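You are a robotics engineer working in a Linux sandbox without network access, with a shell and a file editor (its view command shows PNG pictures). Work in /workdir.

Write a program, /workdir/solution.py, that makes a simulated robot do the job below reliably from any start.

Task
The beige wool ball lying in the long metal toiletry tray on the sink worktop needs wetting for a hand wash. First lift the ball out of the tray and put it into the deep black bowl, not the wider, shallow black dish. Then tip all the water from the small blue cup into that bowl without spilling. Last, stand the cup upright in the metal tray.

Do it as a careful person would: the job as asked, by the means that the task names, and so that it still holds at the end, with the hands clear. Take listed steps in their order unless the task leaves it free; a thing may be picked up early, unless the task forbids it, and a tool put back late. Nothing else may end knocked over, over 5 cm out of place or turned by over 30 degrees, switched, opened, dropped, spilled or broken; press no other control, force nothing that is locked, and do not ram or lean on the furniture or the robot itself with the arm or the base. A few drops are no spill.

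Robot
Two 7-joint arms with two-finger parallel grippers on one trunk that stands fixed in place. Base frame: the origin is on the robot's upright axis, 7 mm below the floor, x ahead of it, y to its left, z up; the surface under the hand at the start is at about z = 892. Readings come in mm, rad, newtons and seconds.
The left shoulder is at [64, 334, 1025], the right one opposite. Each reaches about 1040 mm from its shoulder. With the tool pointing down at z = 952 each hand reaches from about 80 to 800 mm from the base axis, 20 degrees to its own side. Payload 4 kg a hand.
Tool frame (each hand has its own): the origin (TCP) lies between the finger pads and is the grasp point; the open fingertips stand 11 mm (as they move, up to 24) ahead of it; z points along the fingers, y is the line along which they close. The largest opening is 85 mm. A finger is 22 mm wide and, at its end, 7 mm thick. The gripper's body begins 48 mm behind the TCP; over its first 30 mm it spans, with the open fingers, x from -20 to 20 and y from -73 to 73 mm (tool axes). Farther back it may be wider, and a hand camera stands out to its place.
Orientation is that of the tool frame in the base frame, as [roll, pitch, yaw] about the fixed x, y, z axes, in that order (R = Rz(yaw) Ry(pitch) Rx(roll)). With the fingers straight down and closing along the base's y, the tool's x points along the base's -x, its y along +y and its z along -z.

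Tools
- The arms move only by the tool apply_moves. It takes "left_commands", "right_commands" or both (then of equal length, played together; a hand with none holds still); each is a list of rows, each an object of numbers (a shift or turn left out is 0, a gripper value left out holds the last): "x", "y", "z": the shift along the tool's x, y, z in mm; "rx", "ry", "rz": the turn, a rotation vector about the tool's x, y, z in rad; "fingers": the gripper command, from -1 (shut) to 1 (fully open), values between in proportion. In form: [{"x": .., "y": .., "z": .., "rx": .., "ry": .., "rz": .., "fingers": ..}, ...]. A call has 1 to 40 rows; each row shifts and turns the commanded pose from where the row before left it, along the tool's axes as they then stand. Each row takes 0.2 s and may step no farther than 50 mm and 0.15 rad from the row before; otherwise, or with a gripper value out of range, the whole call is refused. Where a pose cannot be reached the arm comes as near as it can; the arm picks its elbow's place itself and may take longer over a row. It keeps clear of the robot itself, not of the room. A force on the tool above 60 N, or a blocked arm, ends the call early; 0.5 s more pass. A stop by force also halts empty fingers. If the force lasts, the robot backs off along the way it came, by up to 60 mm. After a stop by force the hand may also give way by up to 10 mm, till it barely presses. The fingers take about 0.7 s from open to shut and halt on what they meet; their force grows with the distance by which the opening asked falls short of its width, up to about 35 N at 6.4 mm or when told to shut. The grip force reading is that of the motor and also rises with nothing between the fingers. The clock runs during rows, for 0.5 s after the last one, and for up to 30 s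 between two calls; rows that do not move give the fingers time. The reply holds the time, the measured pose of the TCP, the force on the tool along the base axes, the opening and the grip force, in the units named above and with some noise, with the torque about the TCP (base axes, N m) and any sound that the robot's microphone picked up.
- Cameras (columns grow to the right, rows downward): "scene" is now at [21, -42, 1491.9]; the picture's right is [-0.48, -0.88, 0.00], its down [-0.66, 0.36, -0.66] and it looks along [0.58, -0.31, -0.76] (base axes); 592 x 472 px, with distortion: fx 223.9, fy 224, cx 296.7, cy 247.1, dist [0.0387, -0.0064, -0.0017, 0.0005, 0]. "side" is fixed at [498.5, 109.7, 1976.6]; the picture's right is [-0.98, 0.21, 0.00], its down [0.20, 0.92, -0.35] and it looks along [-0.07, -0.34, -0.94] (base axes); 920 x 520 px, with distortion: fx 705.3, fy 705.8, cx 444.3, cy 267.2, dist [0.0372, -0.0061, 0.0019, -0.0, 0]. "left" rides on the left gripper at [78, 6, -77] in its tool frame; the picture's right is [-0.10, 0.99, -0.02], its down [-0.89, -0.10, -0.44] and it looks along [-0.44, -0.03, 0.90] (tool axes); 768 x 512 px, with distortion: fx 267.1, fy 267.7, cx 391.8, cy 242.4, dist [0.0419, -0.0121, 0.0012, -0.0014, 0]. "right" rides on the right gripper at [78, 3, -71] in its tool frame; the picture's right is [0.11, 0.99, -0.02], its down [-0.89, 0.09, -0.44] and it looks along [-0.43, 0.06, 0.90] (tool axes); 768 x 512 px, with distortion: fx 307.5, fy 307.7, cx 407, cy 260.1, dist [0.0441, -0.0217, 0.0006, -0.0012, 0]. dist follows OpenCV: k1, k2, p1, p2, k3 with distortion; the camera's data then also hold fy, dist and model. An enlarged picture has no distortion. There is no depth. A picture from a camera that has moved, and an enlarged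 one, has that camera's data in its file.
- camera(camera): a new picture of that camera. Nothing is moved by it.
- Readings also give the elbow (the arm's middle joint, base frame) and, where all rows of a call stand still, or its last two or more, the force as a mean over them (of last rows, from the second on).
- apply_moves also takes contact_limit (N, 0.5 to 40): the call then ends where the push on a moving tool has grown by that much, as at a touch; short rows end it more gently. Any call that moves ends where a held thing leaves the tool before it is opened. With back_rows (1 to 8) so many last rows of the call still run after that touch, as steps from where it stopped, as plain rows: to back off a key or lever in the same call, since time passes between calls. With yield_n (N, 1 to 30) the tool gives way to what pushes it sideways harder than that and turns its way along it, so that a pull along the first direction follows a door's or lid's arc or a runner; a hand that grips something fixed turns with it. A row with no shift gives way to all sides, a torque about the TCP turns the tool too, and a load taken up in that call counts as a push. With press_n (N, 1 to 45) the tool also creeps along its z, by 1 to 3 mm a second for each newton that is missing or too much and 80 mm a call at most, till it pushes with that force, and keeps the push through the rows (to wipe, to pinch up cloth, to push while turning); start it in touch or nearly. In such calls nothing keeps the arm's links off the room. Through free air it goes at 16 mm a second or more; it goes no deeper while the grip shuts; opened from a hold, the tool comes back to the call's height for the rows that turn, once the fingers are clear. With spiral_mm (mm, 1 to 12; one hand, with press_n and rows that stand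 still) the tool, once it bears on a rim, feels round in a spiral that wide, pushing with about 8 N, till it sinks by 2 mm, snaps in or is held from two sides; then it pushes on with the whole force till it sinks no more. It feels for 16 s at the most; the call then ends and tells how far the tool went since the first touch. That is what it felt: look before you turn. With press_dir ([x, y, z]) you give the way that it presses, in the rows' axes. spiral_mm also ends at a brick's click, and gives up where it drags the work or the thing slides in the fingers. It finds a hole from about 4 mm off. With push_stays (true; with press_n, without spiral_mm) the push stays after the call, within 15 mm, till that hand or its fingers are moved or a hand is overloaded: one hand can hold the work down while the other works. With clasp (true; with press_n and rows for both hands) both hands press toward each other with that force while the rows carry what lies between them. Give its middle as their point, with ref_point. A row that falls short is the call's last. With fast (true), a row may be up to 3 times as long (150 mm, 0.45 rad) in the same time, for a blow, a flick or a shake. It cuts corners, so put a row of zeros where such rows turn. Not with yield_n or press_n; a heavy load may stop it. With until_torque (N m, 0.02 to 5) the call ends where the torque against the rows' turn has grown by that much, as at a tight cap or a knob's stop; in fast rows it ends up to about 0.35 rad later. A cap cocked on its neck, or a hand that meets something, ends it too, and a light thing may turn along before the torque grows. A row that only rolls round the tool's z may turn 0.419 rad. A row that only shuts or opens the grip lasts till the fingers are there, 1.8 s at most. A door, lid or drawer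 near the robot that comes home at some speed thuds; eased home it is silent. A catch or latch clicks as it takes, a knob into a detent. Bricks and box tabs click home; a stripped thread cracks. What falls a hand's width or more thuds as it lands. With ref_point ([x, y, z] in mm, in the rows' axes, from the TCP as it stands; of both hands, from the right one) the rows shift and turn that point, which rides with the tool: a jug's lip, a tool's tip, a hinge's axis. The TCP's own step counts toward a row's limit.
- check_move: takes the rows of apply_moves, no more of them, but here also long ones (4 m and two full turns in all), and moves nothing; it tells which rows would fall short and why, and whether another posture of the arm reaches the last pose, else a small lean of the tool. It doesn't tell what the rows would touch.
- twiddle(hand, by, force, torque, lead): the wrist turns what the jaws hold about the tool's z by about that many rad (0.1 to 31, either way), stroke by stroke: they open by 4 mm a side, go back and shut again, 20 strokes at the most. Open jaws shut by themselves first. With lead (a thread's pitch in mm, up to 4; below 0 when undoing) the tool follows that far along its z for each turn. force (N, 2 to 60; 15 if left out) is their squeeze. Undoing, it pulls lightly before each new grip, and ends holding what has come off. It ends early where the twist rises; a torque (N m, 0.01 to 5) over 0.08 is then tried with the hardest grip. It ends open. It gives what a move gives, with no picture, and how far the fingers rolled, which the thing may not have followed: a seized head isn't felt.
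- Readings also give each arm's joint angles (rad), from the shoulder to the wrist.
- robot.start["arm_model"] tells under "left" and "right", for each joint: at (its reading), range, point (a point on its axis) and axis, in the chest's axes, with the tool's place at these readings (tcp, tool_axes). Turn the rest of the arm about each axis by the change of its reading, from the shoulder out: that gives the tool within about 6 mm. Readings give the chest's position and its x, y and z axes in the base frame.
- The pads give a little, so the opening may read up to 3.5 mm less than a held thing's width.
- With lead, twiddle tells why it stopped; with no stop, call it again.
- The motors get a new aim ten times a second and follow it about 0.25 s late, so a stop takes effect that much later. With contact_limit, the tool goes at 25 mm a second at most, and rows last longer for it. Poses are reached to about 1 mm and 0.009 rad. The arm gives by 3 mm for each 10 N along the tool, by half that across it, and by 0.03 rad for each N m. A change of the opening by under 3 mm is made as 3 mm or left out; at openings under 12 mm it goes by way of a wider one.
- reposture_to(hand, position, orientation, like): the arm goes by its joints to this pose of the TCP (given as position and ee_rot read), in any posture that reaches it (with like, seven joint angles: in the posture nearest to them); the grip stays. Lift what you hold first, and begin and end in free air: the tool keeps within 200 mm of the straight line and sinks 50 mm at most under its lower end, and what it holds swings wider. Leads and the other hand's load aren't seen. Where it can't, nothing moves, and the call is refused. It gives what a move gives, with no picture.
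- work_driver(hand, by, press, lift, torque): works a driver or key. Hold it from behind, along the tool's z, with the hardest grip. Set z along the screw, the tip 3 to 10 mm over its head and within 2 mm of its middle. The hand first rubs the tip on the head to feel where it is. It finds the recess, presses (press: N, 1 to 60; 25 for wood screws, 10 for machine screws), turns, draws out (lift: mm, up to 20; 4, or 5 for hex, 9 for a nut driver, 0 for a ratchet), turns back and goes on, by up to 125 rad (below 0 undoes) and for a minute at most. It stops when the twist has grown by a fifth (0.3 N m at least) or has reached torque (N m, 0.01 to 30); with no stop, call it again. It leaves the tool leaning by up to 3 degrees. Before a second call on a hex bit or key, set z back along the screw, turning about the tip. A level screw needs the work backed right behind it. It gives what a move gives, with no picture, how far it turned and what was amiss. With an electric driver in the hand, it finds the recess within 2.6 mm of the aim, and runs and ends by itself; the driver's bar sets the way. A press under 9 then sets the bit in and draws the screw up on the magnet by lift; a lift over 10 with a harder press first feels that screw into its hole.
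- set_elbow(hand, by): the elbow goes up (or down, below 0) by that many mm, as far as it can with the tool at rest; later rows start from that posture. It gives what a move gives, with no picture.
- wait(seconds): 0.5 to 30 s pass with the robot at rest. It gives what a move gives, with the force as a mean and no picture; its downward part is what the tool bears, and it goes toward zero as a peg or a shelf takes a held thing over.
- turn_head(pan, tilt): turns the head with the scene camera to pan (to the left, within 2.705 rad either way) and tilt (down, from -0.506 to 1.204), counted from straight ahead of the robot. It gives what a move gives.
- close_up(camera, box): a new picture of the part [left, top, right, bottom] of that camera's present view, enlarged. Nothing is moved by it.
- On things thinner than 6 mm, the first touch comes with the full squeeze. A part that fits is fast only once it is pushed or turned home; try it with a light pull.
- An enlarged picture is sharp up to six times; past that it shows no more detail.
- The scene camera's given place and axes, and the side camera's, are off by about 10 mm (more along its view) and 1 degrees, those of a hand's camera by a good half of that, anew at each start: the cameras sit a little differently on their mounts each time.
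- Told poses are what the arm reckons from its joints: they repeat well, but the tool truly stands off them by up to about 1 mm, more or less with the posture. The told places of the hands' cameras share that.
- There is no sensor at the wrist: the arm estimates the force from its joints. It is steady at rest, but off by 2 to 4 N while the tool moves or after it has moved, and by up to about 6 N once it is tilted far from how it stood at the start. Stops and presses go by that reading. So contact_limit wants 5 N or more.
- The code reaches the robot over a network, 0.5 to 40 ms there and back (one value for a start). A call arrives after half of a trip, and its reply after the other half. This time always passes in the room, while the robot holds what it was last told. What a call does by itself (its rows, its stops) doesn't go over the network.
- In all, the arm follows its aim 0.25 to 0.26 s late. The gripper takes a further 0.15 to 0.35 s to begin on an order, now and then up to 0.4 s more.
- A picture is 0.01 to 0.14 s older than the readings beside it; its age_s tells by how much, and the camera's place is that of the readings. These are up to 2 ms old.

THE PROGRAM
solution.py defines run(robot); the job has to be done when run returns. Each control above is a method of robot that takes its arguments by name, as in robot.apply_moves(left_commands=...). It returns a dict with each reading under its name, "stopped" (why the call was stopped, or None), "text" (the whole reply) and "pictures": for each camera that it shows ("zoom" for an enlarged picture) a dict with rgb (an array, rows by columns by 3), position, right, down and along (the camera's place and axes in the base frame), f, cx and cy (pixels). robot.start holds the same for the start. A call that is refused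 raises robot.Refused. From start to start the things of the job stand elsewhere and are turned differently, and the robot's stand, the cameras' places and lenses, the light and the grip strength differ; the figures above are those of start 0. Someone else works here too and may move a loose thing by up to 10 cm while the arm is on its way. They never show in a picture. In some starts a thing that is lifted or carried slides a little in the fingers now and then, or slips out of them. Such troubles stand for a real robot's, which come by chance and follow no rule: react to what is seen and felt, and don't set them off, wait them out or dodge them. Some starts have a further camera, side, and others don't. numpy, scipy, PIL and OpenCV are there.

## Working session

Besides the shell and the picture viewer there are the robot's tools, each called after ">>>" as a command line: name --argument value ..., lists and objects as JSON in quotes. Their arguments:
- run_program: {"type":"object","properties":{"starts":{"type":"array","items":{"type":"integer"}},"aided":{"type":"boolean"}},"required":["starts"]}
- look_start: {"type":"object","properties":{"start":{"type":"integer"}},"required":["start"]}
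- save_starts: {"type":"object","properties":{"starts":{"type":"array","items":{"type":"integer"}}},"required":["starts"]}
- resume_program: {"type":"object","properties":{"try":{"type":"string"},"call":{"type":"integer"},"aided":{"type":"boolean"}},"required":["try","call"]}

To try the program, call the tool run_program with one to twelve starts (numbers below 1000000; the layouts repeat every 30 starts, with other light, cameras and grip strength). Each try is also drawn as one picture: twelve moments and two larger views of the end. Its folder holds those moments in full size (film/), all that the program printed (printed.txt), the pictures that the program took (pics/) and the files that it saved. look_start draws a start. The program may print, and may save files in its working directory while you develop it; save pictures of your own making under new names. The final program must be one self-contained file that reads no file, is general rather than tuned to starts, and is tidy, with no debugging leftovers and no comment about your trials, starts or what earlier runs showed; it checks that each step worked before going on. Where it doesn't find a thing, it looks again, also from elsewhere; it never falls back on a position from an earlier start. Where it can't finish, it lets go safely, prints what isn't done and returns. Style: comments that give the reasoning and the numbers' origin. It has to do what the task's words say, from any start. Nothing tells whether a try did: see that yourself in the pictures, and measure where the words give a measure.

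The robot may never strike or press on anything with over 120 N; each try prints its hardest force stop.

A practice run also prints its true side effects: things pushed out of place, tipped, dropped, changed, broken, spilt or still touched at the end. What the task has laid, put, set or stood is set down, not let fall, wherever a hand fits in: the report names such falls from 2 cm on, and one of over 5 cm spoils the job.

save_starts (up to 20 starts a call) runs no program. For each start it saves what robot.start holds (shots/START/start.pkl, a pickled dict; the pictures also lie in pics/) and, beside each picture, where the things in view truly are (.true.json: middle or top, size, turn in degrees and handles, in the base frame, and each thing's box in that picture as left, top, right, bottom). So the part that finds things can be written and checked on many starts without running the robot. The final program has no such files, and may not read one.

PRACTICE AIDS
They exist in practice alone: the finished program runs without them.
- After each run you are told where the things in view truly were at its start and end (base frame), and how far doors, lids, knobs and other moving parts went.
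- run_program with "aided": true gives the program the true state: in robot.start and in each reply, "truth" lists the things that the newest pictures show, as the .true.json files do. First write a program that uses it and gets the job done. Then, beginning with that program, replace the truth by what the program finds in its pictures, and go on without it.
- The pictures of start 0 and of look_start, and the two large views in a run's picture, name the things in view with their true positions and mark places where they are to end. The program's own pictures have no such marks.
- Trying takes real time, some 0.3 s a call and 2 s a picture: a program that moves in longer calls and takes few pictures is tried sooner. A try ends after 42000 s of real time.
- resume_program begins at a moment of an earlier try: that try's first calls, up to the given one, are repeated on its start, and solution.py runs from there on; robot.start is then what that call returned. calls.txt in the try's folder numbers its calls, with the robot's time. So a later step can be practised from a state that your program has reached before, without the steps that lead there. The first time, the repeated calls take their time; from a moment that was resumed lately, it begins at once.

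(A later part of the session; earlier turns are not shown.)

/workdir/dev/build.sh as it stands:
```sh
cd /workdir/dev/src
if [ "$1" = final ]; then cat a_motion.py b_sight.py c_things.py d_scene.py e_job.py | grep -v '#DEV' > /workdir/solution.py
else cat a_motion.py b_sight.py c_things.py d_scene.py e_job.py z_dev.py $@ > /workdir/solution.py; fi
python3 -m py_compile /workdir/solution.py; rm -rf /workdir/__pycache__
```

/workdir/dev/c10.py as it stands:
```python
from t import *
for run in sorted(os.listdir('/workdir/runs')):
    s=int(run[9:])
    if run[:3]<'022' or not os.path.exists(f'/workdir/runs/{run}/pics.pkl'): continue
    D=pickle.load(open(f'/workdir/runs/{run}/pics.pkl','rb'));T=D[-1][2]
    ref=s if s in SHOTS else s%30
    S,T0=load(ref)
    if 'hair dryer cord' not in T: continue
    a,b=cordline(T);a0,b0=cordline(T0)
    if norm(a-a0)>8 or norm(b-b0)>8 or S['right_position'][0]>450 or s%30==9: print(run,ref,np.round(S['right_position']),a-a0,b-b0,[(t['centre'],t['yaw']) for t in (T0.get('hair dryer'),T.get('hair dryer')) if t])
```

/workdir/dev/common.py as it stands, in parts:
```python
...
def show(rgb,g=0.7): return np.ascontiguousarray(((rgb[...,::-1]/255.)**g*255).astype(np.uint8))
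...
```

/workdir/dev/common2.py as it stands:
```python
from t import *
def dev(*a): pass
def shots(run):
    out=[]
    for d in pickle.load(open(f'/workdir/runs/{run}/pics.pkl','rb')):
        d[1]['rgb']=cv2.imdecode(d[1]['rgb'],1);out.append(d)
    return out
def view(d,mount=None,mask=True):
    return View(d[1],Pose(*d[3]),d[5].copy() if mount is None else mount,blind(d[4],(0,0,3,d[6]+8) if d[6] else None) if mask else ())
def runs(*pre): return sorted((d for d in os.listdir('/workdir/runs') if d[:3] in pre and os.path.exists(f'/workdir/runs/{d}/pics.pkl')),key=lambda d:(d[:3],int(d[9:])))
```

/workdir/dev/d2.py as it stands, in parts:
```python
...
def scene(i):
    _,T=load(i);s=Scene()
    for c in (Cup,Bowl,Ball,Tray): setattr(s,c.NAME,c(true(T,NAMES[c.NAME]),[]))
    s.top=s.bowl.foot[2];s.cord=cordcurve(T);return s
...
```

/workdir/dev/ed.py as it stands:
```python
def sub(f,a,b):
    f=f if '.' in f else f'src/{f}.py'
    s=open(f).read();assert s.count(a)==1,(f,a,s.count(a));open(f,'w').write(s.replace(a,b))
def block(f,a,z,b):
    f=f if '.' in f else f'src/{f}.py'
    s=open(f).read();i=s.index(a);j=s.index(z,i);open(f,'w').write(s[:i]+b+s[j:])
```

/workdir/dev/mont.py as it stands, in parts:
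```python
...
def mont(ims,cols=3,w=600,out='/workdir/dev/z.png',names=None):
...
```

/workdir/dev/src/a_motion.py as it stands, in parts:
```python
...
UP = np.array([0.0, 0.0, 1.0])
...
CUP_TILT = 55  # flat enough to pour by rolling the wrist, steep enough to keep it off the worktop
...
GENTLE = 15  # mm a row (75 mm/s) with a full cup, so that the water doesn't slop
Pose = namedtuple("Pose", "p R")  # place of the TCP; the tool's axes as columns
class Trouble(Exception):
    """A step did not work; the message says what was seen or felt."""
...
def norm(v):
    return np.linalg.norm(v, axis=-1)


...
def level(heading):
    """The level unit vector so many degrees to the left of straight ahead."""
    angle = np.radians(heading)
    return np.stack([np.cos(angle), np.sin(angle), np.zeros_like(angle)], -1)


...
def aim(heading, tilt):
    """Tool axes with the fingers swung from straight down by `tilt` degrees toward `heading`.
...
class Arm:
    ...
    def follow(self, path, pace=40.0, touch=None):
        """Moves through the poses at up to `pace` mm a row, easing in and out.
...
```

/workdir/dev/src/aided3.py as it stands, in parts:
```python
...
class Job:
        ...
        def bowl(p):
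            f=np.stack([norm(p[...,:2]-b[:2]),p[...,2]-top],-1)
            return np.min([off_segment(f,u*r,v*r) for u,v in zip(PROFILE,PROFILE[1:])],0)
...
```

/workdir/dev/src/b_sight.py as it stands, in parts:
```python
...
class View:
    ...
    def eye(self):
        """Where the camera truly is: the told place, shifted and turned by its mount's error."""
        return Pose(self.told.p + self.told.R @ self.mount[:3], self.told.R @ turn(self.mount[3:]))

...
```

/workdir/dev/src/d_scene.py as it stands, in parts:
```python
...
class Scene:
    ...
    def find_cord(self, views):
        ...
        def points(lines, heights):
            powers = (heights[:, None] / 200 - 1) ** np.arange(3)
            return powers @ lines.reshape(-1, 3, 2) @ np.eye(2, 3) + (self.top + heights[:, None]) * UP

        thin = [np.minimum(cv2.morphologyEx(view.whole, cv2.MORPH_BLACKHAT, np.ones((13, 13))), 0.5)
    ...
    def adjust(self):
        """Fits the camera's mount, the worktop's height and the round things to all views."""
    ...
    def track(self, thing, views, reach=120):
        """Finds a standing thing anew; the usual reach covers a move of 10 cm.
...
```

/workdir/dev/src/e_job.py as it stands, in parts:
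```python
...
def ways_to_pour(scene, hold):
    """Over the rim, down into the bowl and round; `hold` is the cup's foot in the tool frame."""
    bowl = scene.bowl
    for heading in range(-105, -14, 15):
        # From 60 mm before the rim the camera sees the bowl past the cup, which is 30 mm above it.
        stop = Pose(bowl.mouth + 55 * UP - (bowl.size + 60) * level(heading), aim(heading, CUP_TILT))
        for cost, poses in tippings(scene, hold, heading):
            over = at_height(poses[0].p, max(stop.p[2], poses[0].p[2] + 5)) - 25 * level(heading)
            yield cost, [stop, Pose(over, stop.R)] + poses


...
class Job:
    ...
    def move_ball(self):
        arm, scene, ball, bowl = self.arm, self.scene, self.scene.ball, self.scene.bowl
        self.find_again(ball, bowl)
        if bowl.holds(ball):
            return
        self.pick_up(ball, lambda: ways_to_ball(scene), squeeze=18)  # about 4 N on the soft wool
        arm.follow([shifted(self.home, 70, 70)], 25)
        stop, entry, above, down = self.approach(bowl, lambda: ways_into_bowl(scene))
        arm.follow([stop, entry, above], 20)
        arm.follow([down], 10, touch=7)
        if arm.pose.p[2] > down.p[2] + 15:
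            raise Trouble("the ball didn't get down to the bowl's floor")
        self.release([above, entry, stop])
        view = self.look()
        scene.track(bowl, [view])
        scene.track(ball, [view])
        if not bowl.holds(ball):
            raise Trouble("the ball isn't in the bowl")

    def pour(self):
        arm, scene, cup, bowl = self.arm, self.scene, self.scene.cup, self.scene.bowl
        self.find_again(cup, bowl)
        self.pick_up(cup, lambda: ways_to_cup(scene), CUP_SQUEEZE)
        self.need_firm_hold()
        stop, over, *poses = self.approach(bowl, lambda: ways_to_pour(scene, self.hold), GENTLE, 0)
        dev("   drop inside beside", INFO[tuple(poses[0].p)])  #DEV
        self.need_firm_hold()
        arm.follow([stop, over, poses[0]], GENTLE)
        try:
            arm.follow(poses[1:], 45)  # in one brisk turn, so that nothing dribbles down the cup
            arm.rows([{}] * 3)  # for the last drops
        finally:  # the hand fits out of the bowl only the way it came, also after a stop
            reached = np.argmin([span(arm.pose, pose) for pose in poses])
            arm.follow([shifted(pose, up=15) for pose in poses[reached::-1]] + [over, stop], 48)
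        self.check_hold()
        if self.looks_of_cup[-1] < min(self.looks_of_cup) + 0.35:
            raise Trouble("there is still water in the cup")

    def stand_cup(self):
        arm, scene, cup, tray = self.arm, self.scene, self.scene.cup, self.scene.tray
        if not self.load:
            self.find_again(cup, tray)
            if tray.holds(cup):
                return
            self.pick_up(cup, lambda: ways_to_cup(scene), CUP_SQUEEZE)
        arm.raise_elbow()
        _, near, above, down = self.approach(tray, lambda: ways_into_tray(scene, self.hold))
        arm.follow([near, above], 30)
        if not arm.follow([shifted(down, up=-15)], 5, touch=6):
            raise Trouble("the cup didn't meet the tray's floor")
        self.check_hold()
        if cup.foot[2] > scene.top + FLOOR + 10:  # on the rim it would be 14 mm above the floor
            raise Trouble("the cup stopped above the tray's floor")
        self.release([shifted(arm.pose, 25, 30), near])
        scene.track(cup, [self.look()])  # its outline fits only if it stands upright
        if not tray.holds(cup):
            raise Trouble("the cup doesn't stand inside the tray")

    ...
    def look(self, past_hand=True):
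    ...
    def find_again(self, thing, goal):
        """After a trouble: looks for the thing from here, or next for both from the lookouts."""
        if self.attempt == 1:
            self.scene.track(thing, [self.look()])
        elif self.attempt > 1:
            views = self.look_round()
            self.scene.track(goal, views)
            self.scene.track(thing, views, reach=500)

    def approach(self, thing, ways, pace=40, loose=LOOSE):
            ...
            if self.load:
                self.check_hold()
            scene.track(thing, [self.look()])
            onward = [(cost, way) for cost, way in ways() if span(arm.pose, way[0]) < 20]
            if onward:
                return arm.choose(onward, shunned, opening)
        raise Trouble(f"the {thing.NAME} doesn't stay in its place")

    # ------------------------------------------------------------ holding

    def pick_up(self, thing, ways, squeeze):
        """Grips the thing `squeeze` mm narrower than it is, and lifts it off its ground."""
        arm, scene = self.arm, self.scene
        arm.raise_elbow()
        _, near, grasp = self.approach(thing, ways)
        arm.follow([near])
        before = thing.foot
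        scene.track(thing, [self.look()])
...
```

>>> run_program --starts '[129,158,63,72]' --aided true

```text
start 129: the program ran to its end; ended at 18 s after 8 calls; force stops 0; side effects: none; picture: runs/030_start129/film.png
truly, at the start (base frame, mm): wool dryer ball middle [885.0, -240.0, 1033.0], turned -24.0 degrees; black bowl middle [555.0, -244.0, 1038.0], turned 173.0 degrees; detergent cup middle [378.0, -170.0, 1009.0], turned 104.0 degrees; silver tray middle [887.0, -321.0, 1002.0], turned 173.0 degrees; hair dryer cord middle [356.0, -352.0, 1019.0]; hair dryer stand middle [717.0, -390.0, 1300.0], turned 173.0 degrees; hair drawer middle [469.0, -290.0, 850.0], slid to 0.0 (shut 0.0, open 404.0); hair oil bottle middle [875.0, -352.0, 1074.0], turned -117.0 degrees; hand cream tube middle [882.0, -418.0, 1096.0], turned -132.0 degrees
truly, at the end (base frame, mm): wool dryer ball middle [885.0, -240.0, 1033.0], turned -24.0 degrees; black bowl middle [555.0, -244.0, 1038.0], turned 173.0 degrees; detergent cup middle [378.0, -170.0, 1009.0], turned 104.0 degrees; silver tray middle [887.0, -321.0, 1002.0], turned 173.0 degrees; hair dryer cord middle [356.0, -352.0, 1019.0]; hair drawer middle [469.0, -290.0, 850.0], slid to 0.0 (shut 0.0, open 404.0)
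truly, parts that move: hair drawer slides from 0 (shut) to 404 (open) mm: 0 at the start, 0 to 0 on the way, 0 at the end
The job is done.

start 158: the program ran to its end; ended at 18 s after 8 calls; force stops 0; side effects: none; picture: runs/030_start158/film.png
truly, at the start (base frame, mm): wool dryer ball middle [873.0, -67.0, 1013.0], turned 66.0 degrees; black bowl middle [563.0, -138.0, 1018.0], turned -174.0 degrees; detergent cup middle [347.0, -124.0, 989.0], turned 165.0 degrees; silver tray middle [896.0, -143.0, 982.0], turned -173.0 degrees; hair dryer cord middle [409.0, -282.0, 999.0]; hair dryer stand middle [749.0, -241.0, 1273.0], turned -174.0 degrees; hair drawer middle [491.0, -201.0, 835.0], slid to 0.0 (shut 0.0, open 393.0); hair oil bottle middle [891.0, -175.0, 1054.0], turned -103.0 degrees; hand cream tube middle [914.0, -236.0, 1079.0], turned -118.0 degrees; faucet spout middle [806.0, 329.0, 1080.0], turned to 0.0 degrees (shut -40.0, open 40.0)
truly, at the end (base frame, mm): wool dryer ball middle [873.0, -67.0, 1013.0], turned 66.0 degrees; black bowl middle [563.0, -138.0, 1018.0], turned -174.0 degrees; detergent cup middle [347.0, -124.0, 989.0], turned 165.0 degrees; silver tray middle [896.0, -143.0, 982.0], turned -173.0 degrees; hair dryer cord middle [381.0, -282.0, 988.0]; hair drawer middle [491.0, -201.0, 835.0], slid to 0.0 (shut 0.0, open 393.0)
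truly, parts that move: hair drawer slides from 0 (shut) to 393 (open) mm: 0 at the start, 0 to 0 on the way, 0 at the end; faucet spout turns from -40 (shut) to 40 (open) degrees: 0 at the start, 0 to 0 on the way, 0 at the end
The job is done.

start 63: the program ran to its end; ended at 17 s after 8 calls; force stops 0; side effects: none; picture: runs/030_start63/film.png
truly, at the start (base frame, mm): wool dryer ball middle [899.0, -170.0, 988.0], turned 29.0 degrees; black bowl middle [539.0, -401.0, 993.0], turned 171.0 degrees; detergent cup middle [553.0, -196.0, 965.0], turned -2.0 degrees; silver tray middle [901.0, -246.0, 958.0], turned -175.0 degrees; hair dryer cord middle [410.0, -387.0, 975.0]; hair dryer stand middle [757.0, -343.0, 1242.0], turned -175.0 degrees; hair drawer middle [506.0, -298.0, 814.0], slid to 0.0 (shut 0.0, open 384.0); hair oil bottle middle [896.0, -277.0, 1027.0], turned -105.0 degrees; hand cream tube middle [916.0, -337.0, 1055.0], turned -120.0 degrees
truly, at the end (base frame, mm): wool dryer ball middle [899.0, -170.0, 988.0], turned 29.0 degrees; black bowl middle [539.0, -401.0, 993.0], turned 171.0 degrees; detergent cup middle [553.0, -196.0, 965.0], turned -2.0 degrees; silver tray middle [901.0, -246.0, 958.0], turned -175.0 degrees; hair dryer cord middle [413.0, -382.0, 974.0]
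truly, parts that move: hair drawer slides from 0 (shut) to 384 (open) mm: 0 at the start, 0 to 0 on the way, 0 at the end; hair dryer switch slides from 0 (shut) to 25 (open) mm: 0 at the start, 0 to 0 on the way, 0 at the end
The job is done.

start 72: the program ran to its end; ended at 17 s after 8 calls; force stops 0; side effects: none; picture: runs/030_start72/film.png
truly, at the start (base frame, mm): wool dryer ball middle [840.0, -195.0, 985.0], turned 103.0 degrees; black bowl middle [452.0, -407.0, 990.0], turned -64.0 degrees; detergent cup middle [281.0, -203.0, 961.0], turned -50.0 degrees; silver tray middle [850.0, -292.0, 955.0], turned -179.0 degrees; hair dryer stand middle [693.0, -380.0, 1241.0], turned -179.0 degrees; hair dryer cord middle [344.0, -388.0, 971.0]; hair drawer middle [445.0, -316.0, 809.0], slid to 0.0 (shut 0.0, open 388.0); hair oil bottle middle [842.0, -323.0, 1023.0], turned -109.0 degrees; hand cream tube middle [858.0, -385.0, 1051.0], turned -124.0 degrees; washing machine power button middle [653.0, -751.0, 1095.0], slid to -0.0 (shut 0.0, open 4.0)
truly, at the end (base frame, mm): wool dryer ball middle [840.0, -195.0, 985.0], turned 103.0 degrees; black bowl middle [452.0, -407.0, 990.0], turned -64.0 degrees; detergent cup middle [281.0, -203.0, 961.0], turned -50.0 degrees; silver tray middle [850.0, -292.0, 955.0], turned -179.0 degrees; hair dryer cord middle [344.0, -388.0, 971.0]
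truly, parts that move: hair drawer slides from 0 (shut) to 388 (open) mm: 0 at the start, 0 to 0 on the way, 0 at the end; washing machine power button slides from 0 (shut) to 4 (open) mm: -0 at the start, -0 to -0 on the way, -0 at the end
The job is done.
```

```bash
cd /workdir/dev && python3 c10.py | tail -4
```

```text
030_start129 129 [ 499. -335. 1129.] [ 0.  0. -1.] [0. 0. 0.] []
030_start158 158 [ 499. -335. 1129.] [ -8.   0. -18.] [-39.  19.   6.] []
030_start63 63 [ 498. -336. 1130.] [ 0. -2.  0.] [0. 0. 0.] []
030_start72 72 [ 499. -335. 1129.] [0. 0. 0.] [0. 0. 0.] []
```

```bash
cd /workdir/dev && cat > e1.py <<'E'
from ed import *
sub('e_job','''        arm.follow([stop, entry, above], 20)
''','''        arm.follow([stop, entry], 20)
        self.confirm(bowl)
        arm.follow([above], 20)
''')
sub('e_job','''        arm.follow([stop, over, poses[0]], GENTLE)
''','''        arm.follow([stop, over], GENTLE)
        self.confirm(bowl)
        arm.follow(poses[:1], GENTLE)
''')
sub('e_job','''        arm.follow([near, above], 30)
''','''        arm.follow([near], 30)
        self.confirm(tray)
        arm.follow([above], 30)
''')
sub('e_job','''        scene.track(thing, [self.look()])
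        scene.adjust()
        shift = thing.foot - before
        if norm(shift) > 15:
            raise Trouble(f"the {thing.NAME} has moved")
''','''        self.confirm(thing)
        scene.adjust()
        shift = thing.foot - before
''')
sub('e_job','''    # ------------------------------------------------------------ holding
''','''    def confirm(self, thing):
        """A last look from close by, since someone may have moved the thing meanwhile."""
        before = thing.foot
        self.scene.track(thing, [self.look()])
        if norm(thing.foot - before) > 10:  # the room that the ways leave
            raise Trouble(f"the {thing.NAME} has moved")

    # ------------------------------------------------------------ holding
''')
sub('d_scene','''            return powers @ lines.reshape(-1, 3, 2) @ np.eye(2, 3) + (self.top + heights[:, None]) * UP
''','''            places = powers @ lines.reshape(-1, 3, 2) @ np.eye(2, 3)
            return places + (self.top + heights[:, None]) * UP
''')
sub('e_job','''        stop = Pose(bowl.mouth + 55 * UP - (bowl.size + 60) * level(heading), aim(heading, CUP_TILT))
''','''        ahead = level(heading)
        stop = Pose(bowl.mouth + 55 * UP - (bowl.size + 60) * ahead, aim(heading, CUP_TILT))
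''')
sub('e_job','''poses[0].p[2] + 5)) - 25 * level(heading)''','''poses[0].p[2] + 5)) - 25 * ahead''')
E
python3 e1.py; bash build.sh
```

```text
(no output)
```

>>> run_program --starts '[61,63,66,70,72,75,78,129]' --aided true

```text
start 61: the program ran to its end; ended at 392 s after 230 calls; force stops 0; side effects: spilled 4 ml or g; something was spilt; picture: runs/031_start61/film.png
truly, at the start (base frame, mm): wool dryer ball middle [813.0, -235.0, 907.0], turned 124.0 degrees; black bowl middle [443.0, -380.0, 912.0], turned -114.0 degrees; detergent cup middle [291.0, -191.0, 886.0], turned -20.0 degrees; silver tray middle [804.0, -325.0, 879.0], turned 178.0 degrees; hair dryer cord middle [338.0, -379.0, 895.0]; hair dryer switch middle [635.0, -392.0, 1439.0], slid to 0.0 (shut 0.0, open 23.0); hair dryer stand middle [660.0, -394.0, 1144.0], turned 177.0 degrees; hair dryer middle [672.0, -385.0, 1435.0], turned 159.0 degrees
truly, at the end (base frame, mm): wool dryer ball middle [427.0, -404.0, 908.0], turned 62.0 degrees; black bowl middle [443.0, -380.0, 912.0], turned -114.0 degrees; detergent cup middle [290.0, -192.0, 886.0], turned -20.0 degrees; silver tray middle [804.0, -325.0, 879.0], turned 178.0 degrees; hair dryer cord middle [338.0, -379.0, 895.0]; hair drawer middle [435.0, -319.0, 745.0], slid to 0.0 (shut 0.0, open 357.0)
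truly, parts that move: hair dryer switch slides from 0 (shut) to 23 (open) mm: 0 at the start, 0 to 0 on the way, 0 at the end; faucet spout turns from -40 (shut) to 40 (open) degrees: 0 at the start, 0 to 0 on the way, 0 at the end; cold tap turns from 0 (shut) to 120 (open) degrees: 0 at the start, 0 to 0 on the way, 0 at the end; hot tap turns from 0 (shut) to 120 (open) degrees: 0 at the start, 0 to 0 on the way, 0 at the end; hair drawer slides from 0 (shut) to 357 (open) mm: 0 at the start, 0 to 0 on the way, 0 at the end; washing machine power button slides from 0 (shut) to 4 (open) mm: -0 at the start, -0 to -0 on the way, -0 at the end
Trouble: the tray is not to be seen
Trouble: the tray is not to be seen
Trouble: the tray is not to be seen
Trouble: the tray is not to be seen
Trouble: the tray is not to be seen
Trouble: the tray is not to be seen
Not done: stand the cup in the tray, take the hand away

start 63: the program ran to its end; ended at 364 s after 227 calls; force stops 0; side effects: none; picture: runs/031_start63/film.png
truly, at the start (base frame, mm): wool dryer ball middle [899.0, -170.0, 988.0], turned 29.0 degrees; black bowl middle [539.0, -401.0, 993.0], turned 171.0 degrees; detergent cup middle [553.0, -196.0, 965.0], turned -2.0 degrees; silver tray middle [901.0, -246.0, 958.0], turned -175.0 degrees; hair dryer cord middle [410.0, -387.0, 975.0]; hair dryer stand middle [757.0, -343.0, 1242.0], turned -175.0 degrees; hair drawer middle [506.0, -298.0, 814.0], slid to 0.0 (shut 0.0, open 384.0); hair oil bottle middle [896.0, -277.0, 1027.0], turned -105.0 degrees; hand cream tube middle [916.0, -337.0, 1055.0], turned -120.0 degrees
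truly, at the end (base frame, mm): wool dryer ball middle [533.0, -418.0, 990.0], turned -34.0 degrees; black bowl middle [539.0, -401.0, 993.0], turned 171.0 degrees; detergent cup middle [554.0, -200.0, 965.0], turned -4.0 degrees; silver tray middle [902.0, -246.0, 958.0], turned -175.0 degrees; hair dryer cord middle [413.0, -382.0, 974.0]; hair dryer stand middle [757.0, -343.0, 1242.0], turned -175.0 degrees; hair drawer middle [506.0, -298.0, 814.0], slid to 0.0 (shut 0.0, open 384.0); hair oil bottle middle [896.0, -277.0, 1027.0], turned -105.0 degrees; hand cream tube middle [916.0, -337.0, 1055.0], turned -120.0 degrees
truly, parts that move: hair drawer slides from 0 (shut) to 384 (open) mm: 0 at the start, 0 to 0 on the way, 0 at the end; hair dryer switch slides from 0 (shut) to 25 (open) mm: 0 at the start, 0 to 0 on the way, 0 at the end; faucet spout turns from -40 (shut) to 40 (open) degrees: 0 at the start, 0 to 0 on the way, 0 at the end; cold tap turns from 0 (shut) to 120 (open) degrees: 0 at the start, 0 to 0 on the way, 0 at the end; hot tap turns from 0 (shut) to 120 (open) degrees: 0 at the start, 0 to 0 on the way, 0 at the end; washing machine power button slides from 0 (shut) to 4 (open) mm: -0 at the start, -0 to -0 on the way, -0 at the end
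Trouble: the tray is not to be seen
Trouble: the tray is not to be seen
Trouble: the tray is not to be seen
Trouble: the tray is not to be seen
Trouble: the tray is not to be seen
Trouble: the tray is not to be seen
Not done: stand the cup in the tray, take the hand away

start 66: the program ran to its end; ended at 380 s after 231 calls; force stops 0; side effects: something was spilt; picture: runs/031_start66/film.png
truly, at the start (base frame, mm): wool dryer ball middle [937.0, -70.0, 1014.0], turned 0.0 degrees; black bowl middle [575.0, -333.0, 1019.0], turned 15.0 degrees; detergent cup middle [398.0, -146.0, 990.0], turned -118.0 degrees; silver tray middle [946.0, -166.0, 984.0], turned -171.0 degrees; hair dryer cord middle [452.0, -302.0, 1000.0]; hair drawer middle [546.0, -220.0, 836.0], slid to 0.0 (shut 0.0, open 393.0); hair dryer stand middle [804.0, -262.0, 1274.0], turned -174.0 degrees
truly, at the end (base frame, mm): wool dryer ball middle [573.0, -359.0, 1016.0], turned -62.0 degrees; black bowl middle [575.0, -334.0, 1019.0], turned 15.0 degrees; detergent cup middle [395.0, -147.0, 990.0], turned -120.0 degrees; silver tray middle [946.0, -166.0, 984.0], turned -171.0 degrees; hair dryer cord middle [452.0, -302.0, 1000.0]; hair drawer middle [546.0, -220.0, 836.0], slid to 0.0 (shut 0.0, open 393.0)
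truly, parts that move: hair drawer slides from 0 (shut) to 393 (open) mm: 0 at the start, 0 to 0 on the way, 0 at the end; faucet spout turns from -40 (shut) to 40 (open) degrees: 0 at the start, 0 to 0 on the way, 0 at the end; cold tap turns from 0 (shut) to 120 (open) degrees: 0 at the start, 0 to 0 on the way, 0 at the end; washing machine power button slides from 0 (shut) to 4 (open) mm: -0 at the start, -0 to -0 on the way, -0 at the end
Trouble: the tray is not to be seen
Trouble: the tray is not to be seen
Trouble: the tray is not to be seen
Trouble: the tray is not to be seen
Trouble: the tray is not to be seen
Trouble: the tray is not to be seen
Not done: stand the cup in the tray, take the hand away

start 70: the program ran to its end; ended at 395 s after 231 calls; force stops 0; side effects: none; picture: runs/031_start70/film.png
truly, at the start (base frame, mm): wool dryer ball middle [750.0, -256.0, 888.0], turned -63.0 degrees; black bowl middle [403.0, -346.0, 892.0], turned 69.0 degrees; detergent cup middle [236.0, -272.0, 867.0], turned 35.0 degrees; silver tray middle [749.0, -323.0, 861.0], turned 178.0 degrees; hair dryer cord middle [300.0, -369.0, 876.0]; hair dryer switch middle [587.0, -382.0, 1401.0], slid to 0.0 (shut 0.0, open 22.0); hair dryer stand middle [611.0, -384.0, 1116.0], turned 177.0 degrees; faucet spout middle [746.0, 100.0, 947.0], turned to 0.0 degrees (shut -40.0, open 40.0); hair dryer middle [623.0, -376.0, 1397.0], turned 159.0 degrees; washing machine power button middle [551.0, -711.0, 987.0], slid to -0.0 (shut 0.0, open 4.0); curling iron middle [501.0, -766.0, 1381.0], turned 177.0 degrees; cold tap middle [798.0, 45.0, 892.0], turned to 0.0 degrees (shut 0.0, open 120.0)
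truly, at the end (base frame, mm): wool dryer ball middle [396.0, -373.0, 889.0], turned -99.0 degrees; black bowl middle [403.0, -346.0, 892.0], turned 69.0 degrees; detergent cup middle [231.0, -266.0, 867.0], turned 32.0 degrees; silver tray middle [749.0, -323.0, 861.0], turned 178.0 degrees; hair dryer cord middle [300.0, -369.0, 876.0]; hair drawer middle [394.0, -311.0, 732.0], slid to 0.0 (shut 0.0, open 345.0); hair dryer stand middle [611.0, -384.0, 1116.0], turned 177.0 degrees
truly, parts that move: hair dryer switch slides from 0 (shut) to 22 (open) mm: 0 at the start, 0 to 0 on the way, 0 at the end; faucet spout turns from -40 (shut) to 40 (open) degrees: 0 at the start, 0 to 0 on the way, 0 at the end; washing machine power button slides from 0 (shut) to 4 (open) mm: -0 at the start, -0 to -0 on the way, -0 at the end; cold tap turns from 0 (shut) to 120 (open) degrees: 0 at the start, 0 to 0 on the way, 0 at the end; hot tap turns from 0 (shut) to 120 (open) degrees: 0 at the start, 0 to 0 on the way, 0 at the end; hair drawer slides from 0 (shut) to 345 (open) mm: 0 at the start, 0 to 0 on the way, 0 at the end
Trouble: the tray is not to be seen
Trouble: the tray is not to be seen
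Trouble: the tray is not to be seen
Trouble: the tray is not to be seen
Trouble: the tray is not to be seen
Trouble: the tray is not to be seen
Not done: stand the cup in the tray, take the hand away

start 72: the program ran to its end; ended at 386 s after 233 calls; force stops 0; side effects: spilled 9 ml or g; something was spilt; picture: runs/031_start72/film.png
truly, at the start (base frame, mm): wool dryer ball middle [840.0, -195.0, 985.0], turned 103.0 degrees; black bowl middle [452.0, -407.0, 990.0], turned -64.0 degrees; detergent cup middle [281.0, -203.0, 961.0], turned -50.0 degrees; silver tray middle [850.0, -292.0, 955.0], turned -179.0 degrees; hair dryer stand middle [693.0, -380.0, 1241.0], turned -179.0 degrees; hair dryer cord middle [344.0, -388.0, 971.0]; hair drawer middle [445.0, -316.0, 809.0], slid to 0.0 (shut 0.0, open 388.0); hair oil bottle middle [842.0, -323.0, 1023.0], turned -109.0 degrees; hand cream tube middle [858.0, -385.0, 1051.0], turned -124.0 degrees; washing machine power button middle [653.0, -751.0, 1095.0], slid to -0.0 (shut 0.0, open 4.0)
truly, at the end (base frame, mm): wool dryer ball middle [445.0, -442.0, 986.0], turned 54.0 degrees; black bowl middle [452.0, -407.0, 990.0], turned -64.0 degrees; detergent cup middle [282.0, -202.0, 961.0], turned -50.0 degrees; silver tray middle [850.0, -292.0, 955.0], turned -179.0 degrees; hair dryer cord middle [344.0, -388.0, 971.0]; hair drawer middle [445.0, -316.0, 809.0], slid to 0.0 (shut 0.0, open 388.0)
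truly, parts that move: hair drawer slides from 0 (shut) to 388 (open) mm: 0 at the start, 0 to 0 on the way, 0 at the end; washing machine power button slides from 0 (shut) to 4 (open) mm: -0 at the start, -0 to -0 on the way, -0 at the end; faucet spout turns from -40 (shut) to 40 (open) degrees: 0 at the start, 0 to 0 on the way, 0 at the end; cold tap turns from 0 (shut) to 120 (open) degrees: 0 at the start, 0 to 0 on the way, 0 at the end; hot tap turns from 0 (shut) to 120 (open) degrees: 0 at the start, 0 to 0 on the way, 0 at the end
Trouble: the tray is not to be seen
Trouble: the tray is not to be seen
Trouble: the tray is not to be seen
Trouble: the tray is not to be seen
Trouble: the tray is not to be seen
Trouble: the tray is not to be seen
Not done: stand the cup in the tray, take the hand away

start 75: the program ran to its end; ended at 371 s after 225 calls; force stops 0; side effects: none; picture: runs/031_start75/film.png
truly, at the start (base frame, mm): wool dryer ball middle [788.0, -222.0, 894.0], turned -164.0 degrees; black bowl middle [434.0, -328.0, 898.0], turned -23.0 degrees; detergent cup middle [364.0, -160.0, 873.0], turned -98.0 degrees; silver tray middle [801.0, -300.0, 866.0], turned 178.0 degrees; hair dryer cord middle [342.0, -359.0, 881.0]; hair dryer switch middle [634.0, -369.0, 1415.0], slid to 0.0 (shut 0.0, open 22.0); hair dryer stand middle [659.0, -370.0, 1126.0], turned 177.0 degrees; hair dryer middle [671.0, -361.0, 1411.0], turned 160.0 degrees; faucet spout middle [788.0, 124.0, 954.0], turned to 0.0 degrees (shut -40.0, open 40.0); curling iron middle [553.0, -760.0, 1394.0], turned 178.0 degrees; washing machine power button middle [603.0, -703.0, 994.0], slid to -0.0 (shut 0.0, open 4.0)
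truly, at the end (base frame, mm): wool dryer ball middle [426.0, -355.0, 894.0], turned 150.0 degrees; black bowl middle [434.0, -328.0, 898.0], turned -23.0 degrees; detergent cup middle [366.0, -158.0, 873.0], turned -96.0 degrees; silver tray middle [801.0, -300.0, 866.0], turned 177.0 degrees; hair dryer cord middle [342.0, -359.0, 881.0]; hair drawer middle [437.0, -300.0, 735.0], slid to 0.0 (shut 0.0, open 351.0); hair dryer stand middle [659.0, -370.0, 1126.0], turned 177.0 degrees
truly, parts that move: hair dryer switch slides from 0 (shut) to 22 (open) mm: 0 at the start, 0 to 0 on the way, 0 at the end; faucet spout turns from -40 (shut) to 40 (open) degrees: 0 at the start, 0 to 0 on the way, 0 at the end; washing machine power button slides from 0 (shut) to 4 (open) mm: -0 at the start, -0 to -0 on the way, -0 at the end; cold tap turns from 0 (shut) to 120 (open) degrees: 0 at the start, 0 to 0 on the way, 0 at the end; hot tap turns from 0 (shut) to 120 (open) degrees: 0 at the start, 0 to 0 on the way, 0 at the end; hair drawer slides from 0 (shut) to 351 (open) mm: 0 at the start, 0 to 0 on the way, 0 at the end
Trouble: the tray is not to be seen
Trouble: the tray is not to be seen
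Trouble: the tray is not to be seen
Trouble: the tray is not to be seen
Trouble: the tray is not to be seen
Trouble: the tray is not to be seen
Not done: stand the cup in the tray, take the hand away

start 78: the program ran to its end; ended at 378 s after 231 calls; force stops 0; side effects: none; picture: runs/031_start78/film.png
truly, at the start (base frame, mm): wool dryer ball middle [917.0, -224.0, 1023.0], turned 146.0 degrees; black bowl middle [504.0, -391.0, 1028.0], turned -117.0 degrees; detergent cup middle [398.0, -176.0, 999.0], turned 152.0 degrees; silver tray middle [916.0, -324.0, 992.0], turned 179.0 degrees; hair dryer cord middle [391.0, -401.0, 1009.0]; hair drawer middle [499.0, -331.0, 841.0], slid to 0.0 (shut 0.0, open 402.0); hair dryer stand middle [754.0, -407.0, 1289.0], turned 178.0 degrees
truly, at the end (base frame, mm): wool dryer ball middle [513.0, -420.0, 1025.0], turned 85.0 degrees; black bowl middle [504.0, -391.0, 1028.0], turned -117.0 degrees; detergent cup middle [400.0, -175.0, 1000.0], turned 151.0 degrees; silver tray middle [916.0, -324.0, 992.0], turned 179.0 degrees; hair dryer cord middle [391.0, -401.0, 1009.0]; hair drawer middle [499.0, -331.0, 841.0], slid to 0.0 (shut 0.0, open 402.0)
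truly, parts that move: hair drawer slides from 0 (shut) to 402 (open) mm: 0 at the start, 0 to 0 on the way, 0 at the end; faucet spout turns from -40 (shut) to 40 (open) degrees: 0 at the start, 0 to 0 on the way, 0 at the end; cold tap turns from 0 (shut) to 120 (open) degrees: 0 at the start, 0 to 0 on the way, 0 at the end; washing machine power button slides from 0 (shut) to 4 (open) mm: -0 at the start, -0 to -0 on the way, -0 at the end
Trouble: the tray is not to be seen
Trouble: the tray is not to be seen
Trouble: the tray is not to be seen
Trouble: the tray is not to be seen
Trouble: the tray is not to be seen
Trouble: the tray is not to be seen
Not done: stand the cup in the tray, take the hand away

start 129: the program ran to its end; ended at 372 s after 233 calls; force stops 0; side effects: none; picture: runs/031_start129/film.png
truly, at the start (base frame, mm): wool dryer ball middle [885.0, -240.0, 1033.0], turned -24.0 degrees; black bowl middle [555.0, -244.0, 1038.0], turned 173.0 degrees; detergent cup middle [378.0, -170.0, 1009.0], turned 104.0 degrees; silver tray middle [887.0, -321.0, 1002.0], turned 173.0 degrees; hair dryer cord middle [356.0, -352.0, 1019.0]; hair dryer stand middle [717.0, -390.0, 1300.0], turned 173.0 degrees; hair drawer middle [469.0, -290.0, 850.0], slid to 0.0 (shut 0.0, open 404.0); hair oil bottle middle [875.0, -352.0, 1074.0], turned -117.0 degrees; hand cream tube middle [882.0, -418.0, 1096.0], turned -132.0 degrees
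truly, at the end (base frame, mm): wool dryer ball middle [564.0, -273.0, 1035.0], turned -66.0 degrees; black bowl middle [555.0, -244.0, 1038.0], turned 173.0 degrees; detergent cup middle [376.0, -172.0, 1009.0], turned 104.0 degrees; silver tray middle [887.0, -321.0, 1002.0], turned 173.0 degrees; hair dryer cord middle [356.0, -352.0, 1019.0]; hair drawer middle [469.0, -290.0, 850.0], slid to 0.0 (shut 0.0, open 404.0)
truly, parts that move: hair drawer slides from 0 (shut) to 404 (open) mm: 0 at the start, 0 to 0 on the way, 0 at the end; faucet spout turns from -40 (shut) to 40 (open) degrees: 0 at the start, 0 to 0 on the way, 0 at the end; cold tap turns from 0 (shut) to 120 (open) degrees: 0 at the start, 0 to 0 on the way, 0 at the end
Trouble: the tray is not to be seen
Trouble: the tray is not to be seen
Trouble: the tray is not to be seen
Trouble: the tray is not to be seen
Trouble: the tray is not to be seen
Trouble: the tray is not to be seen
Not done: stand the cup in the tray, take the hand away
```

```bash
cd /workdir/runs && for r in 031_*; do echo $r; grep -A1 -E "^[0-9]+ (move_ball|pour|stand_cup).confirm" $r/log.txt | grep track | cut -c1-150; grep -E "TROUBLE|drop ins" $r/log.txt; done
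```

```text
031_start129
  track bowl stayed 0.80 [ 0.8 -1.4  0.   0. ] moved 0.80 [ 0.8 -1.4  0.   0. ] false 0.13 err [-0.5  0.9 -0.9]
  track bowl stayed 0.50 [ 0.6 -0.8  0.   0. ] moved 0.50 [ 0.6 -0.8  0.   0. ] false 0.14 err [-0.2  0.9 -0.4]
  track tray stayed 0.00 [ -4.4 -10.3   0.    0.   -4.7] moved 0.18 [ 86.7 -90.9   0.    0.   -6.9] false 0.18
  track tray stayed 0.00 [-2.1 -1.1  0.   0.  -5.1] moved 0.12 [ 97.6 -91.2   0.    0.   -1.3] false 0.12
  track tray stayed 0.00 [-7.1  0.9  0.   0.  -0.7] moved 0.12 [ 95.4 -99.    0.    0.   -0.4] false 0.12
  track tray stayed 0.00 [-2.6 -2.3  0.   0.  -3.3] moved 0.13 [ 95.5 -90.7   0.    0.   -1.2] false 0.13
  track tray stayed 0.00 [-7.4  0.8  0.   0.  -0.7] moved 0.12 [ 89.5 -83.7   0.    0.   -0.9] false 0.12
  track tray stayed 0.00 [-7.   0.9  0.   0.  -1.2] moved 0.11 [  95.7 -100.7    0.     0.    -0.2] false 0.11
   drop inside beside [-19.  29.  34.]
TROUBLE the tray is not to be seen
TROUBLE the tray is not to be seen
TROUBLE the tray is not to be seen
TROUBLE the tray is not to be seen
TROUBLE the tray is not to be seen
TROUBLE the tray is not to be seen
031_start61
  track bowl stayed 0.32 [ 1.6 -4.3  0.   0. ] moved 0.35 [-0.2  0.1  0.   0. ] false 0.18 err [-2.   0.6  0.7]
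  track bowl stayed 0.28 [-0.2 -0.   0.   0. ] moved 0.28 [-0.2 -0.   0.   0. ] false 0.22 err [-2.1  0.3  0.5]
  track tray stayed 0.00 [-6.3  0.2  0.   0.  -1.5] moved 0.05 [70.2  0.7  0.   0.   0.2] false 0.05
  track tray stayed 0.00 [-5.4  0.2  0.   0.  -1.4] moved 0.06 [ 67.2 -71.1   0.    0.    0. ] false 0.06
  track tray stayed 0.00 [-6.1  0.1  0.   0.  -1.8] moved 0.03 [ 65.4 -70.    0.    0.   -0.8] false 0.03
  track tray stayed 0.00 [-6.9  0.2  0.   0.  -2.7] moved 0.04 [ 66.6 -70.2   0.    0.   -1.1] false 0.04
  track tray stayed 0.00 [-6.4  0.2  0.   0.  -2.6] moved 0.03 [75.2  0.8  0.   0.   0.7] false 0.03
  track tray stayed 0.00 [-6.5  0.2  0.   0.  -2.7] moved 0.03 [ 65.3 -69.8   0.    0.    0. ] false 0.03
   drop inside beside [-8. 30. 29.]
TROUBLE the tray is not to be seen
TROUBLE the tray is not to be seen
TROUBLE the tray is not to be seen
TROUBLE the tray is not to be seen
TROUBLE the tray is not to be seen
TROUBLE the tray is not to be seen
031_start63
  track bowl stayed 0.39 [-1.6 -2.5  0.   0. ] moved 0.39 [-1.6 -2.5  0.   0. ] false 0.24 err [-2.4 -0.7 -0.5]
  track bowl stayed 0.37 [0.  0.8 0.  0. ] moved 0.37 [0.  0.9 0.  0. ] false 0.24 err [-2.6  0.1  1. ]
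  track tray stayed 0.00 [-0.1  4.7  0.   0.   1.2] moved 0.12 [ 89.7 -68.7   0.    0.   -0.6] false 0.12
  track tray stayed 0.00 [1.2 0.2 0.  0.  1.9] moved 0.08 [ 96.8 -68.6   0.    0.   -3.1] false 0.08
  track tray stayed 0.00 [-3.9 -6.1  0.   0.  -4.5] moved 0.14 [ 98.6 -68.3   0.    0.   -0.5] false 0.14
  track tray stayed 0.00 [-3.3 -6.   0.   0.  -4.3] moved 0.07 [106.6 -69.8   0.    0.   -0.9] false 0.07
  track tray stayed 0.00 [-1.3  4.   0.   0.  -0.7] moved 0.12 [107.5 -80.2   0.    0.   -0.9] false 0.12
  track tray stayed 0.00 [-0.2 -1.8  0.   0.   0.8] moved 0.15 [ 99.8 -65.4   0.    0.   -0.5] false 0.15
   drop inside beside [ 2. 29. 11.]
TROUBLE the tray is not to be seen
TROUBLE the tray is not to be seen
TROUBLE the tray is not to be seen
TROUBLE the tray is not to be seen
TROUBLE the tray is not to be seen
TROUBLE the tray is not to be seen
031_start66
  track bowl stayed 0.20 [-2.2 -5.1  0.   0. ] moved 0.20 [-2.2 -5.1  0.   0. ] false 0.20 err [-2.4  2.7 -2.1]
  track bowl stayed 0.35 [-0.  -0.8  0.   0. ] moved 0.20 [  6.9 -36.7   0.    0. ] false 0.20 err [-3.2  1.9 -1.3]
  track tray stayed 0.00 [-3.   4.3  0.   0.  -4.9] moved 0.15 [114.1 -61.2   0.    0.   -0.3] false 0.15
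  track tray stayed 0.00 [-4.1  1.1  0.   0.  -3.9] moved 0.15 [113.5 -59.9   0.    0.   -0.4] false 0.15
  track tray stayed 0.00 [-3.3  2.5  0.   0.  -5.2] moved 0.18 [114.3 -61.4   0.    0.   -0.1] false 0.18
  track tray stayed 0.00 [-4.   3.6  0.   0.  -5.6] moved 0.15 [113.2 -59.9   0.    0.   -0.8] false 0.15
  track tray stayed 0.00 [-1.9  1.9  0.   0.  -1. ] moved 0.16 [113.8 -62.3   0.    0.   -0.6] false 0.16
  track tray stayed 0.00 [-3.2  2.2  0.   0.  -5. ] moved 0.18 [113.5 -59.8   0.    0.   -0.7] false 0.18
   drop inside beside [ 1. 27. 20.]
TROUBLE the tray is not to be seen
TROUBLE the tray is not to be seen
TROUBLE the tray is not to be seen
TROUBLE the tray is not to be seen
TROUBLE the tray is not to be seen
TROUBLE the tray is not to be seen
031_start70
  track bowl stayed 0.72 [1.4 0.6 0.  0. ] moved 0.72 [1.4 0.6 0.  0. ] false 0.21 err [ 0.8 -0.1  0.4]
  track bowl stayed 0.60 [-0.3  0.   0.   0. ] moved 0.60 [-0.3  0.   0.   0. ] false 0.21 err [0.9 1.  1. ]
  track tray stayed 0.00 [-1.2  3.2  0.   0.  -5.9] moved 0.07 [ 88.9 -78.5   0.    0.   -1.3] false 0.07
  track tray stayed 0.00 [ 1.3 -0.   0.   0.  -0.6] moved 0.09 [ 89.3 -71.4   0.    0.   -0.9] false 0.09
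  track tray stayed 0.00 [-5.3  0.2  0.   0.  -2.5] moved 0.09 [ 87.7 -71.3   0.    0.   -2.2] false 0.09
  track tray stayed 0.00 [-5.2  0.2  0.   0.  -2.5] moved 0.09 [ 87.9 -72.1   0.    0.   -2.3] false 0.09
  track tray stayed 0.00 [-1.8  2.9  0.   0.  -7. ] moved 0.09 [ 87.7 -69.8   0.    0.   -2.4] false 0.09
  track tray stayed 0.00 [-5.   0.3  0.   0.  -2.4] moved 0.09 [ 87.7 -89.6   0.    0.   -2.4] false 0.09
   drop inside beside [-8. 30. 25.]
TROUBLE the tray is not to be seen
TROUBLE the tray is not to be seen
TROUBLE the tray is not to be seen
TROUBLE the tray is not to be seen
TROUBLE the tray is not to be seen
TROUBLE the tray is not to be seen
031_start72
  track bowl stayed 0.27 [-1.5 -0.7  0.   0. ] moved 0.21 [  1.7 -64.7   0.    0. ] false 0.21 err [-2.1 -0.9 -1.4]
  track bowl stayed 0.34 [0.5 0.8 0.  0. ] moved 0.26 [-86.9 -66.9   0.    0. ] false 0.26 err [-1.9  0.1 -0.8]
  track tray stayed 0.00 [ 1.4 -0.3  0.   0.  -1.8] moved 0.10 [  99.6 -111.6    0.     0.    -2. ] false 0.10
  track tray stayed 0.00 [ 1.2 -6.1  0.   0.  -1.9] moved 0.05 [ 101.7 -110.6    0.     0.    -1.1] false 0.05
  track tray stayed 0.00 [ 0.5 -0.5  0.   0.  -2.5] moved 0.06 [ 92.3 -89.8   0.    0.   -5.4] false 0.06
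  track tray stayed 0.00 [ 1.  -4.3  0.   0.  -1.8] moved 0.07 [ 100.7 -111.     0.     0.    -1.6] false 0.07
  track tray stayed 0.00 [ 0.5 -6.9  0.   0.  -2.6] moved 0.07 [ 101.2 -109.4    0.     0.    -1.2] false 0.07
  track tray stayed 0.00 [ 0.7 -6.8  0.   0.  -2.5] moved 0.07 [100.6 -91.2   0.    0.   -1.7] false 0.07
   drop inside beside [-4. 35. 15.]
TROUBLE the tray is not to be seen
TROUBLE the tray is not to be seen
TROUBLE the tray is not to be seen
TROUBLE the tray is not to be seen
TROUBLE the tray is not to be seen
TROUBLE the tray is not to be seen
031_start75
  track bowl stayed 0.50 [2.5 0.6 0.  0. ] moved 0.50 [2.5 0.6 0.  0. ] false 0.22 err [-2.3 -2.1 -3.3]
  track bowl stayed 0.59 [ 0.2 -0.9  0.   0. ] moved 0.59 [ 0.2 -1.   0.   0. ] false 0.24 err [-1.   0.3 -1. ]
  track tray stayed 0.00 [-6.4  0.5  0.   0.  -0.9] moved 0.05 [ 85.7 -71.4   0.    0.   -3.7] false 0.05
  track tray stayed 0.00 [-6.1  0.2  0.   0.  -0.3] moved 0.05 [ 73.2 -80.2   0.    0.   -0.7] false 0.05
  track tray stayed 0.00 [-4.7 -5.5  0.   0.  -4.7] moved 0.04 [ 90.4 -70.7   0.    0.   -1. ] false 0.04
  track tray stayed 0.00 [-0.2  0.   0.   0.   0.8] moved 0.07 [ 72.4 -79.1   0.    0.   -0.9] false 0.07
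  track tray stayed 0.00 [-4.3 -6.8  0.   0.  -5. ] moved 0.06 [ 90.8 -68.8   0.    0.   -1.3] false 0.06
  track tray stayed 0.00 [ 0.  -0.   0.   0.   0.7] moved 0.05 [77.9  1.3  0.   0.   0.2] false 0.05
   drop inside beside [-11.  29.  33.]
TROUBLE the tray is not to be seen
TROUBLE the tray is not to be seen
TROUBLE the tray is not to be seen
TROUBLE the tray is not to be seen
TROUBLE the tray is not to be seen
TROUBLE the tray is not to be seen
031_start78
  track bowl stayed 0.29 [ 1.  -5.8  0.   0. ] moved 0.29 [ 1.  -5.8  0.   0. ] false 0.21 err [-1.4 -0.9 -0.1]
  track bowl stayed 0.28 [-0.4 -0.1  0.   0. ] moved 0.24 [ -7.5 -37.7   0.    0. ] false 0.24 err [-2.4 -0.4  0.6]
  track tray stayed 0.00 [-6.2  0.2  0.   0.  -0.5] moved 0.10 [102.7 -90.5   0.    0.   -0.6] false 0.10
  track tray stayed 0.00 [-6.2  0.2  0.   0.  -0.7] moved 0.10 [102.9 -90.5   0.    0.   -0.5] false 0.10
  track tray stayed 0.00 [-6.8  0.2  0.   0.  -0.5] moved 0.12 [102.4 -89.9   0.    0.   -0.4] false 0.12
  track tray stayed 0.00 [-7.3  0.2  0.   0.  -0.4] moved 0.11 [101.9 -81.9   0.    0.   -0.8] false 0.11
  track tray stayed 0.00 [-7.4 -0.   0.   0.  -0.9] moved 0.12 [ 83.8 -88.    0.    0.   -1. ] false 0.12
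  track tray stayed 0.00 [-7.9  0.2  0.   0.  -0.6] moved 0.11 [101.8 -89.5   0.    0.   -0.4] false 0.11
   drop inside beside [ 1. 35. 14.]
TROUBLE the tray is not to be seen
TROUBLE the tray is not to be seen
TROUBLE the tray is not to be seen
TROUBLE the tray is not to be seen
TROUBLE the tray is not to be seen
TROUBLE the tray is not to be seen
```

```bash
cd /workdir/dev && cat > c13.py <<'E'
from common2 import *
ims=[];N=[]
for run in ('031_start72','031_start61','031_start66'):
    D=shots(run)
    for tag in ('pour.confirm','pour.check_hold','stand_cup.confirm'):
        d=[d for d in D if d[0]==tag][0];ims.append(show(d[1]['rgb']));N.append(run[4:]+' '+tag)
mont(ims,3,620,names=N)
E
python3 c13.py; sed -n 48,66p ../runs/031_start72/calls.txt | tr '\n' ';'; grep -n -B1 -A3 "pour\.\(conf\|check\)" ../runs/031_start72/log.txt | cut -c1-200; cat > ../solution.py <<'E'
def run(robot):
    pass
E
```

```text
48 81.3 s camera;49 87.4 s apply_moves;50 87.4 s camera;51 87.5 s camera;52 90.7 s apply_moves;53 90.7 s camera;54 92.8 s apply_moves;55 98.9 s apply_moves;56 100.0 s apply_moves;57 106.5 s apply_moves;58 106.5 s camera;59 107.4 s set_elbow;60 110.6 s apply_moves;61 110.6 s camera;62 110.7 s camera;63 113.2 s apply_moves;64 113.2 s camera;65 121.9 s apply_moves;66 123.4 s apply_moves;48-   drop inside beside [-4. 35. 15.]
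49:17 pour.confirm 90.7 w 70.4 28.1 F [ 0.2 -0.1 -1.2] p [ 474. -364. 1089.]
50-  track bowl stayed 0.34 [0.5 0.8 0.  0. ] moved 0.26 [-86.9 -66.9   0.    0. ] false 0.26 err [-1.9  0.1 -0.8]
51:18 pour.check_hold 106.5 w 70.4 27.5 F [-0.1 -0.6 -0.1] p [ 449. -250. 1088.]
52-  in hand [-0.1  0.9 -0.2] bare 0.60
53-== pour True t 106.5 cpu 3.0 top 945.0725722982231
54-  plan: #2 of 10/13 cost 0.5 head -30 tilt 55 room [ 71.  36.  36. 148. 207. 164.] play 0.23 miss 0.0 travel 2.2
```

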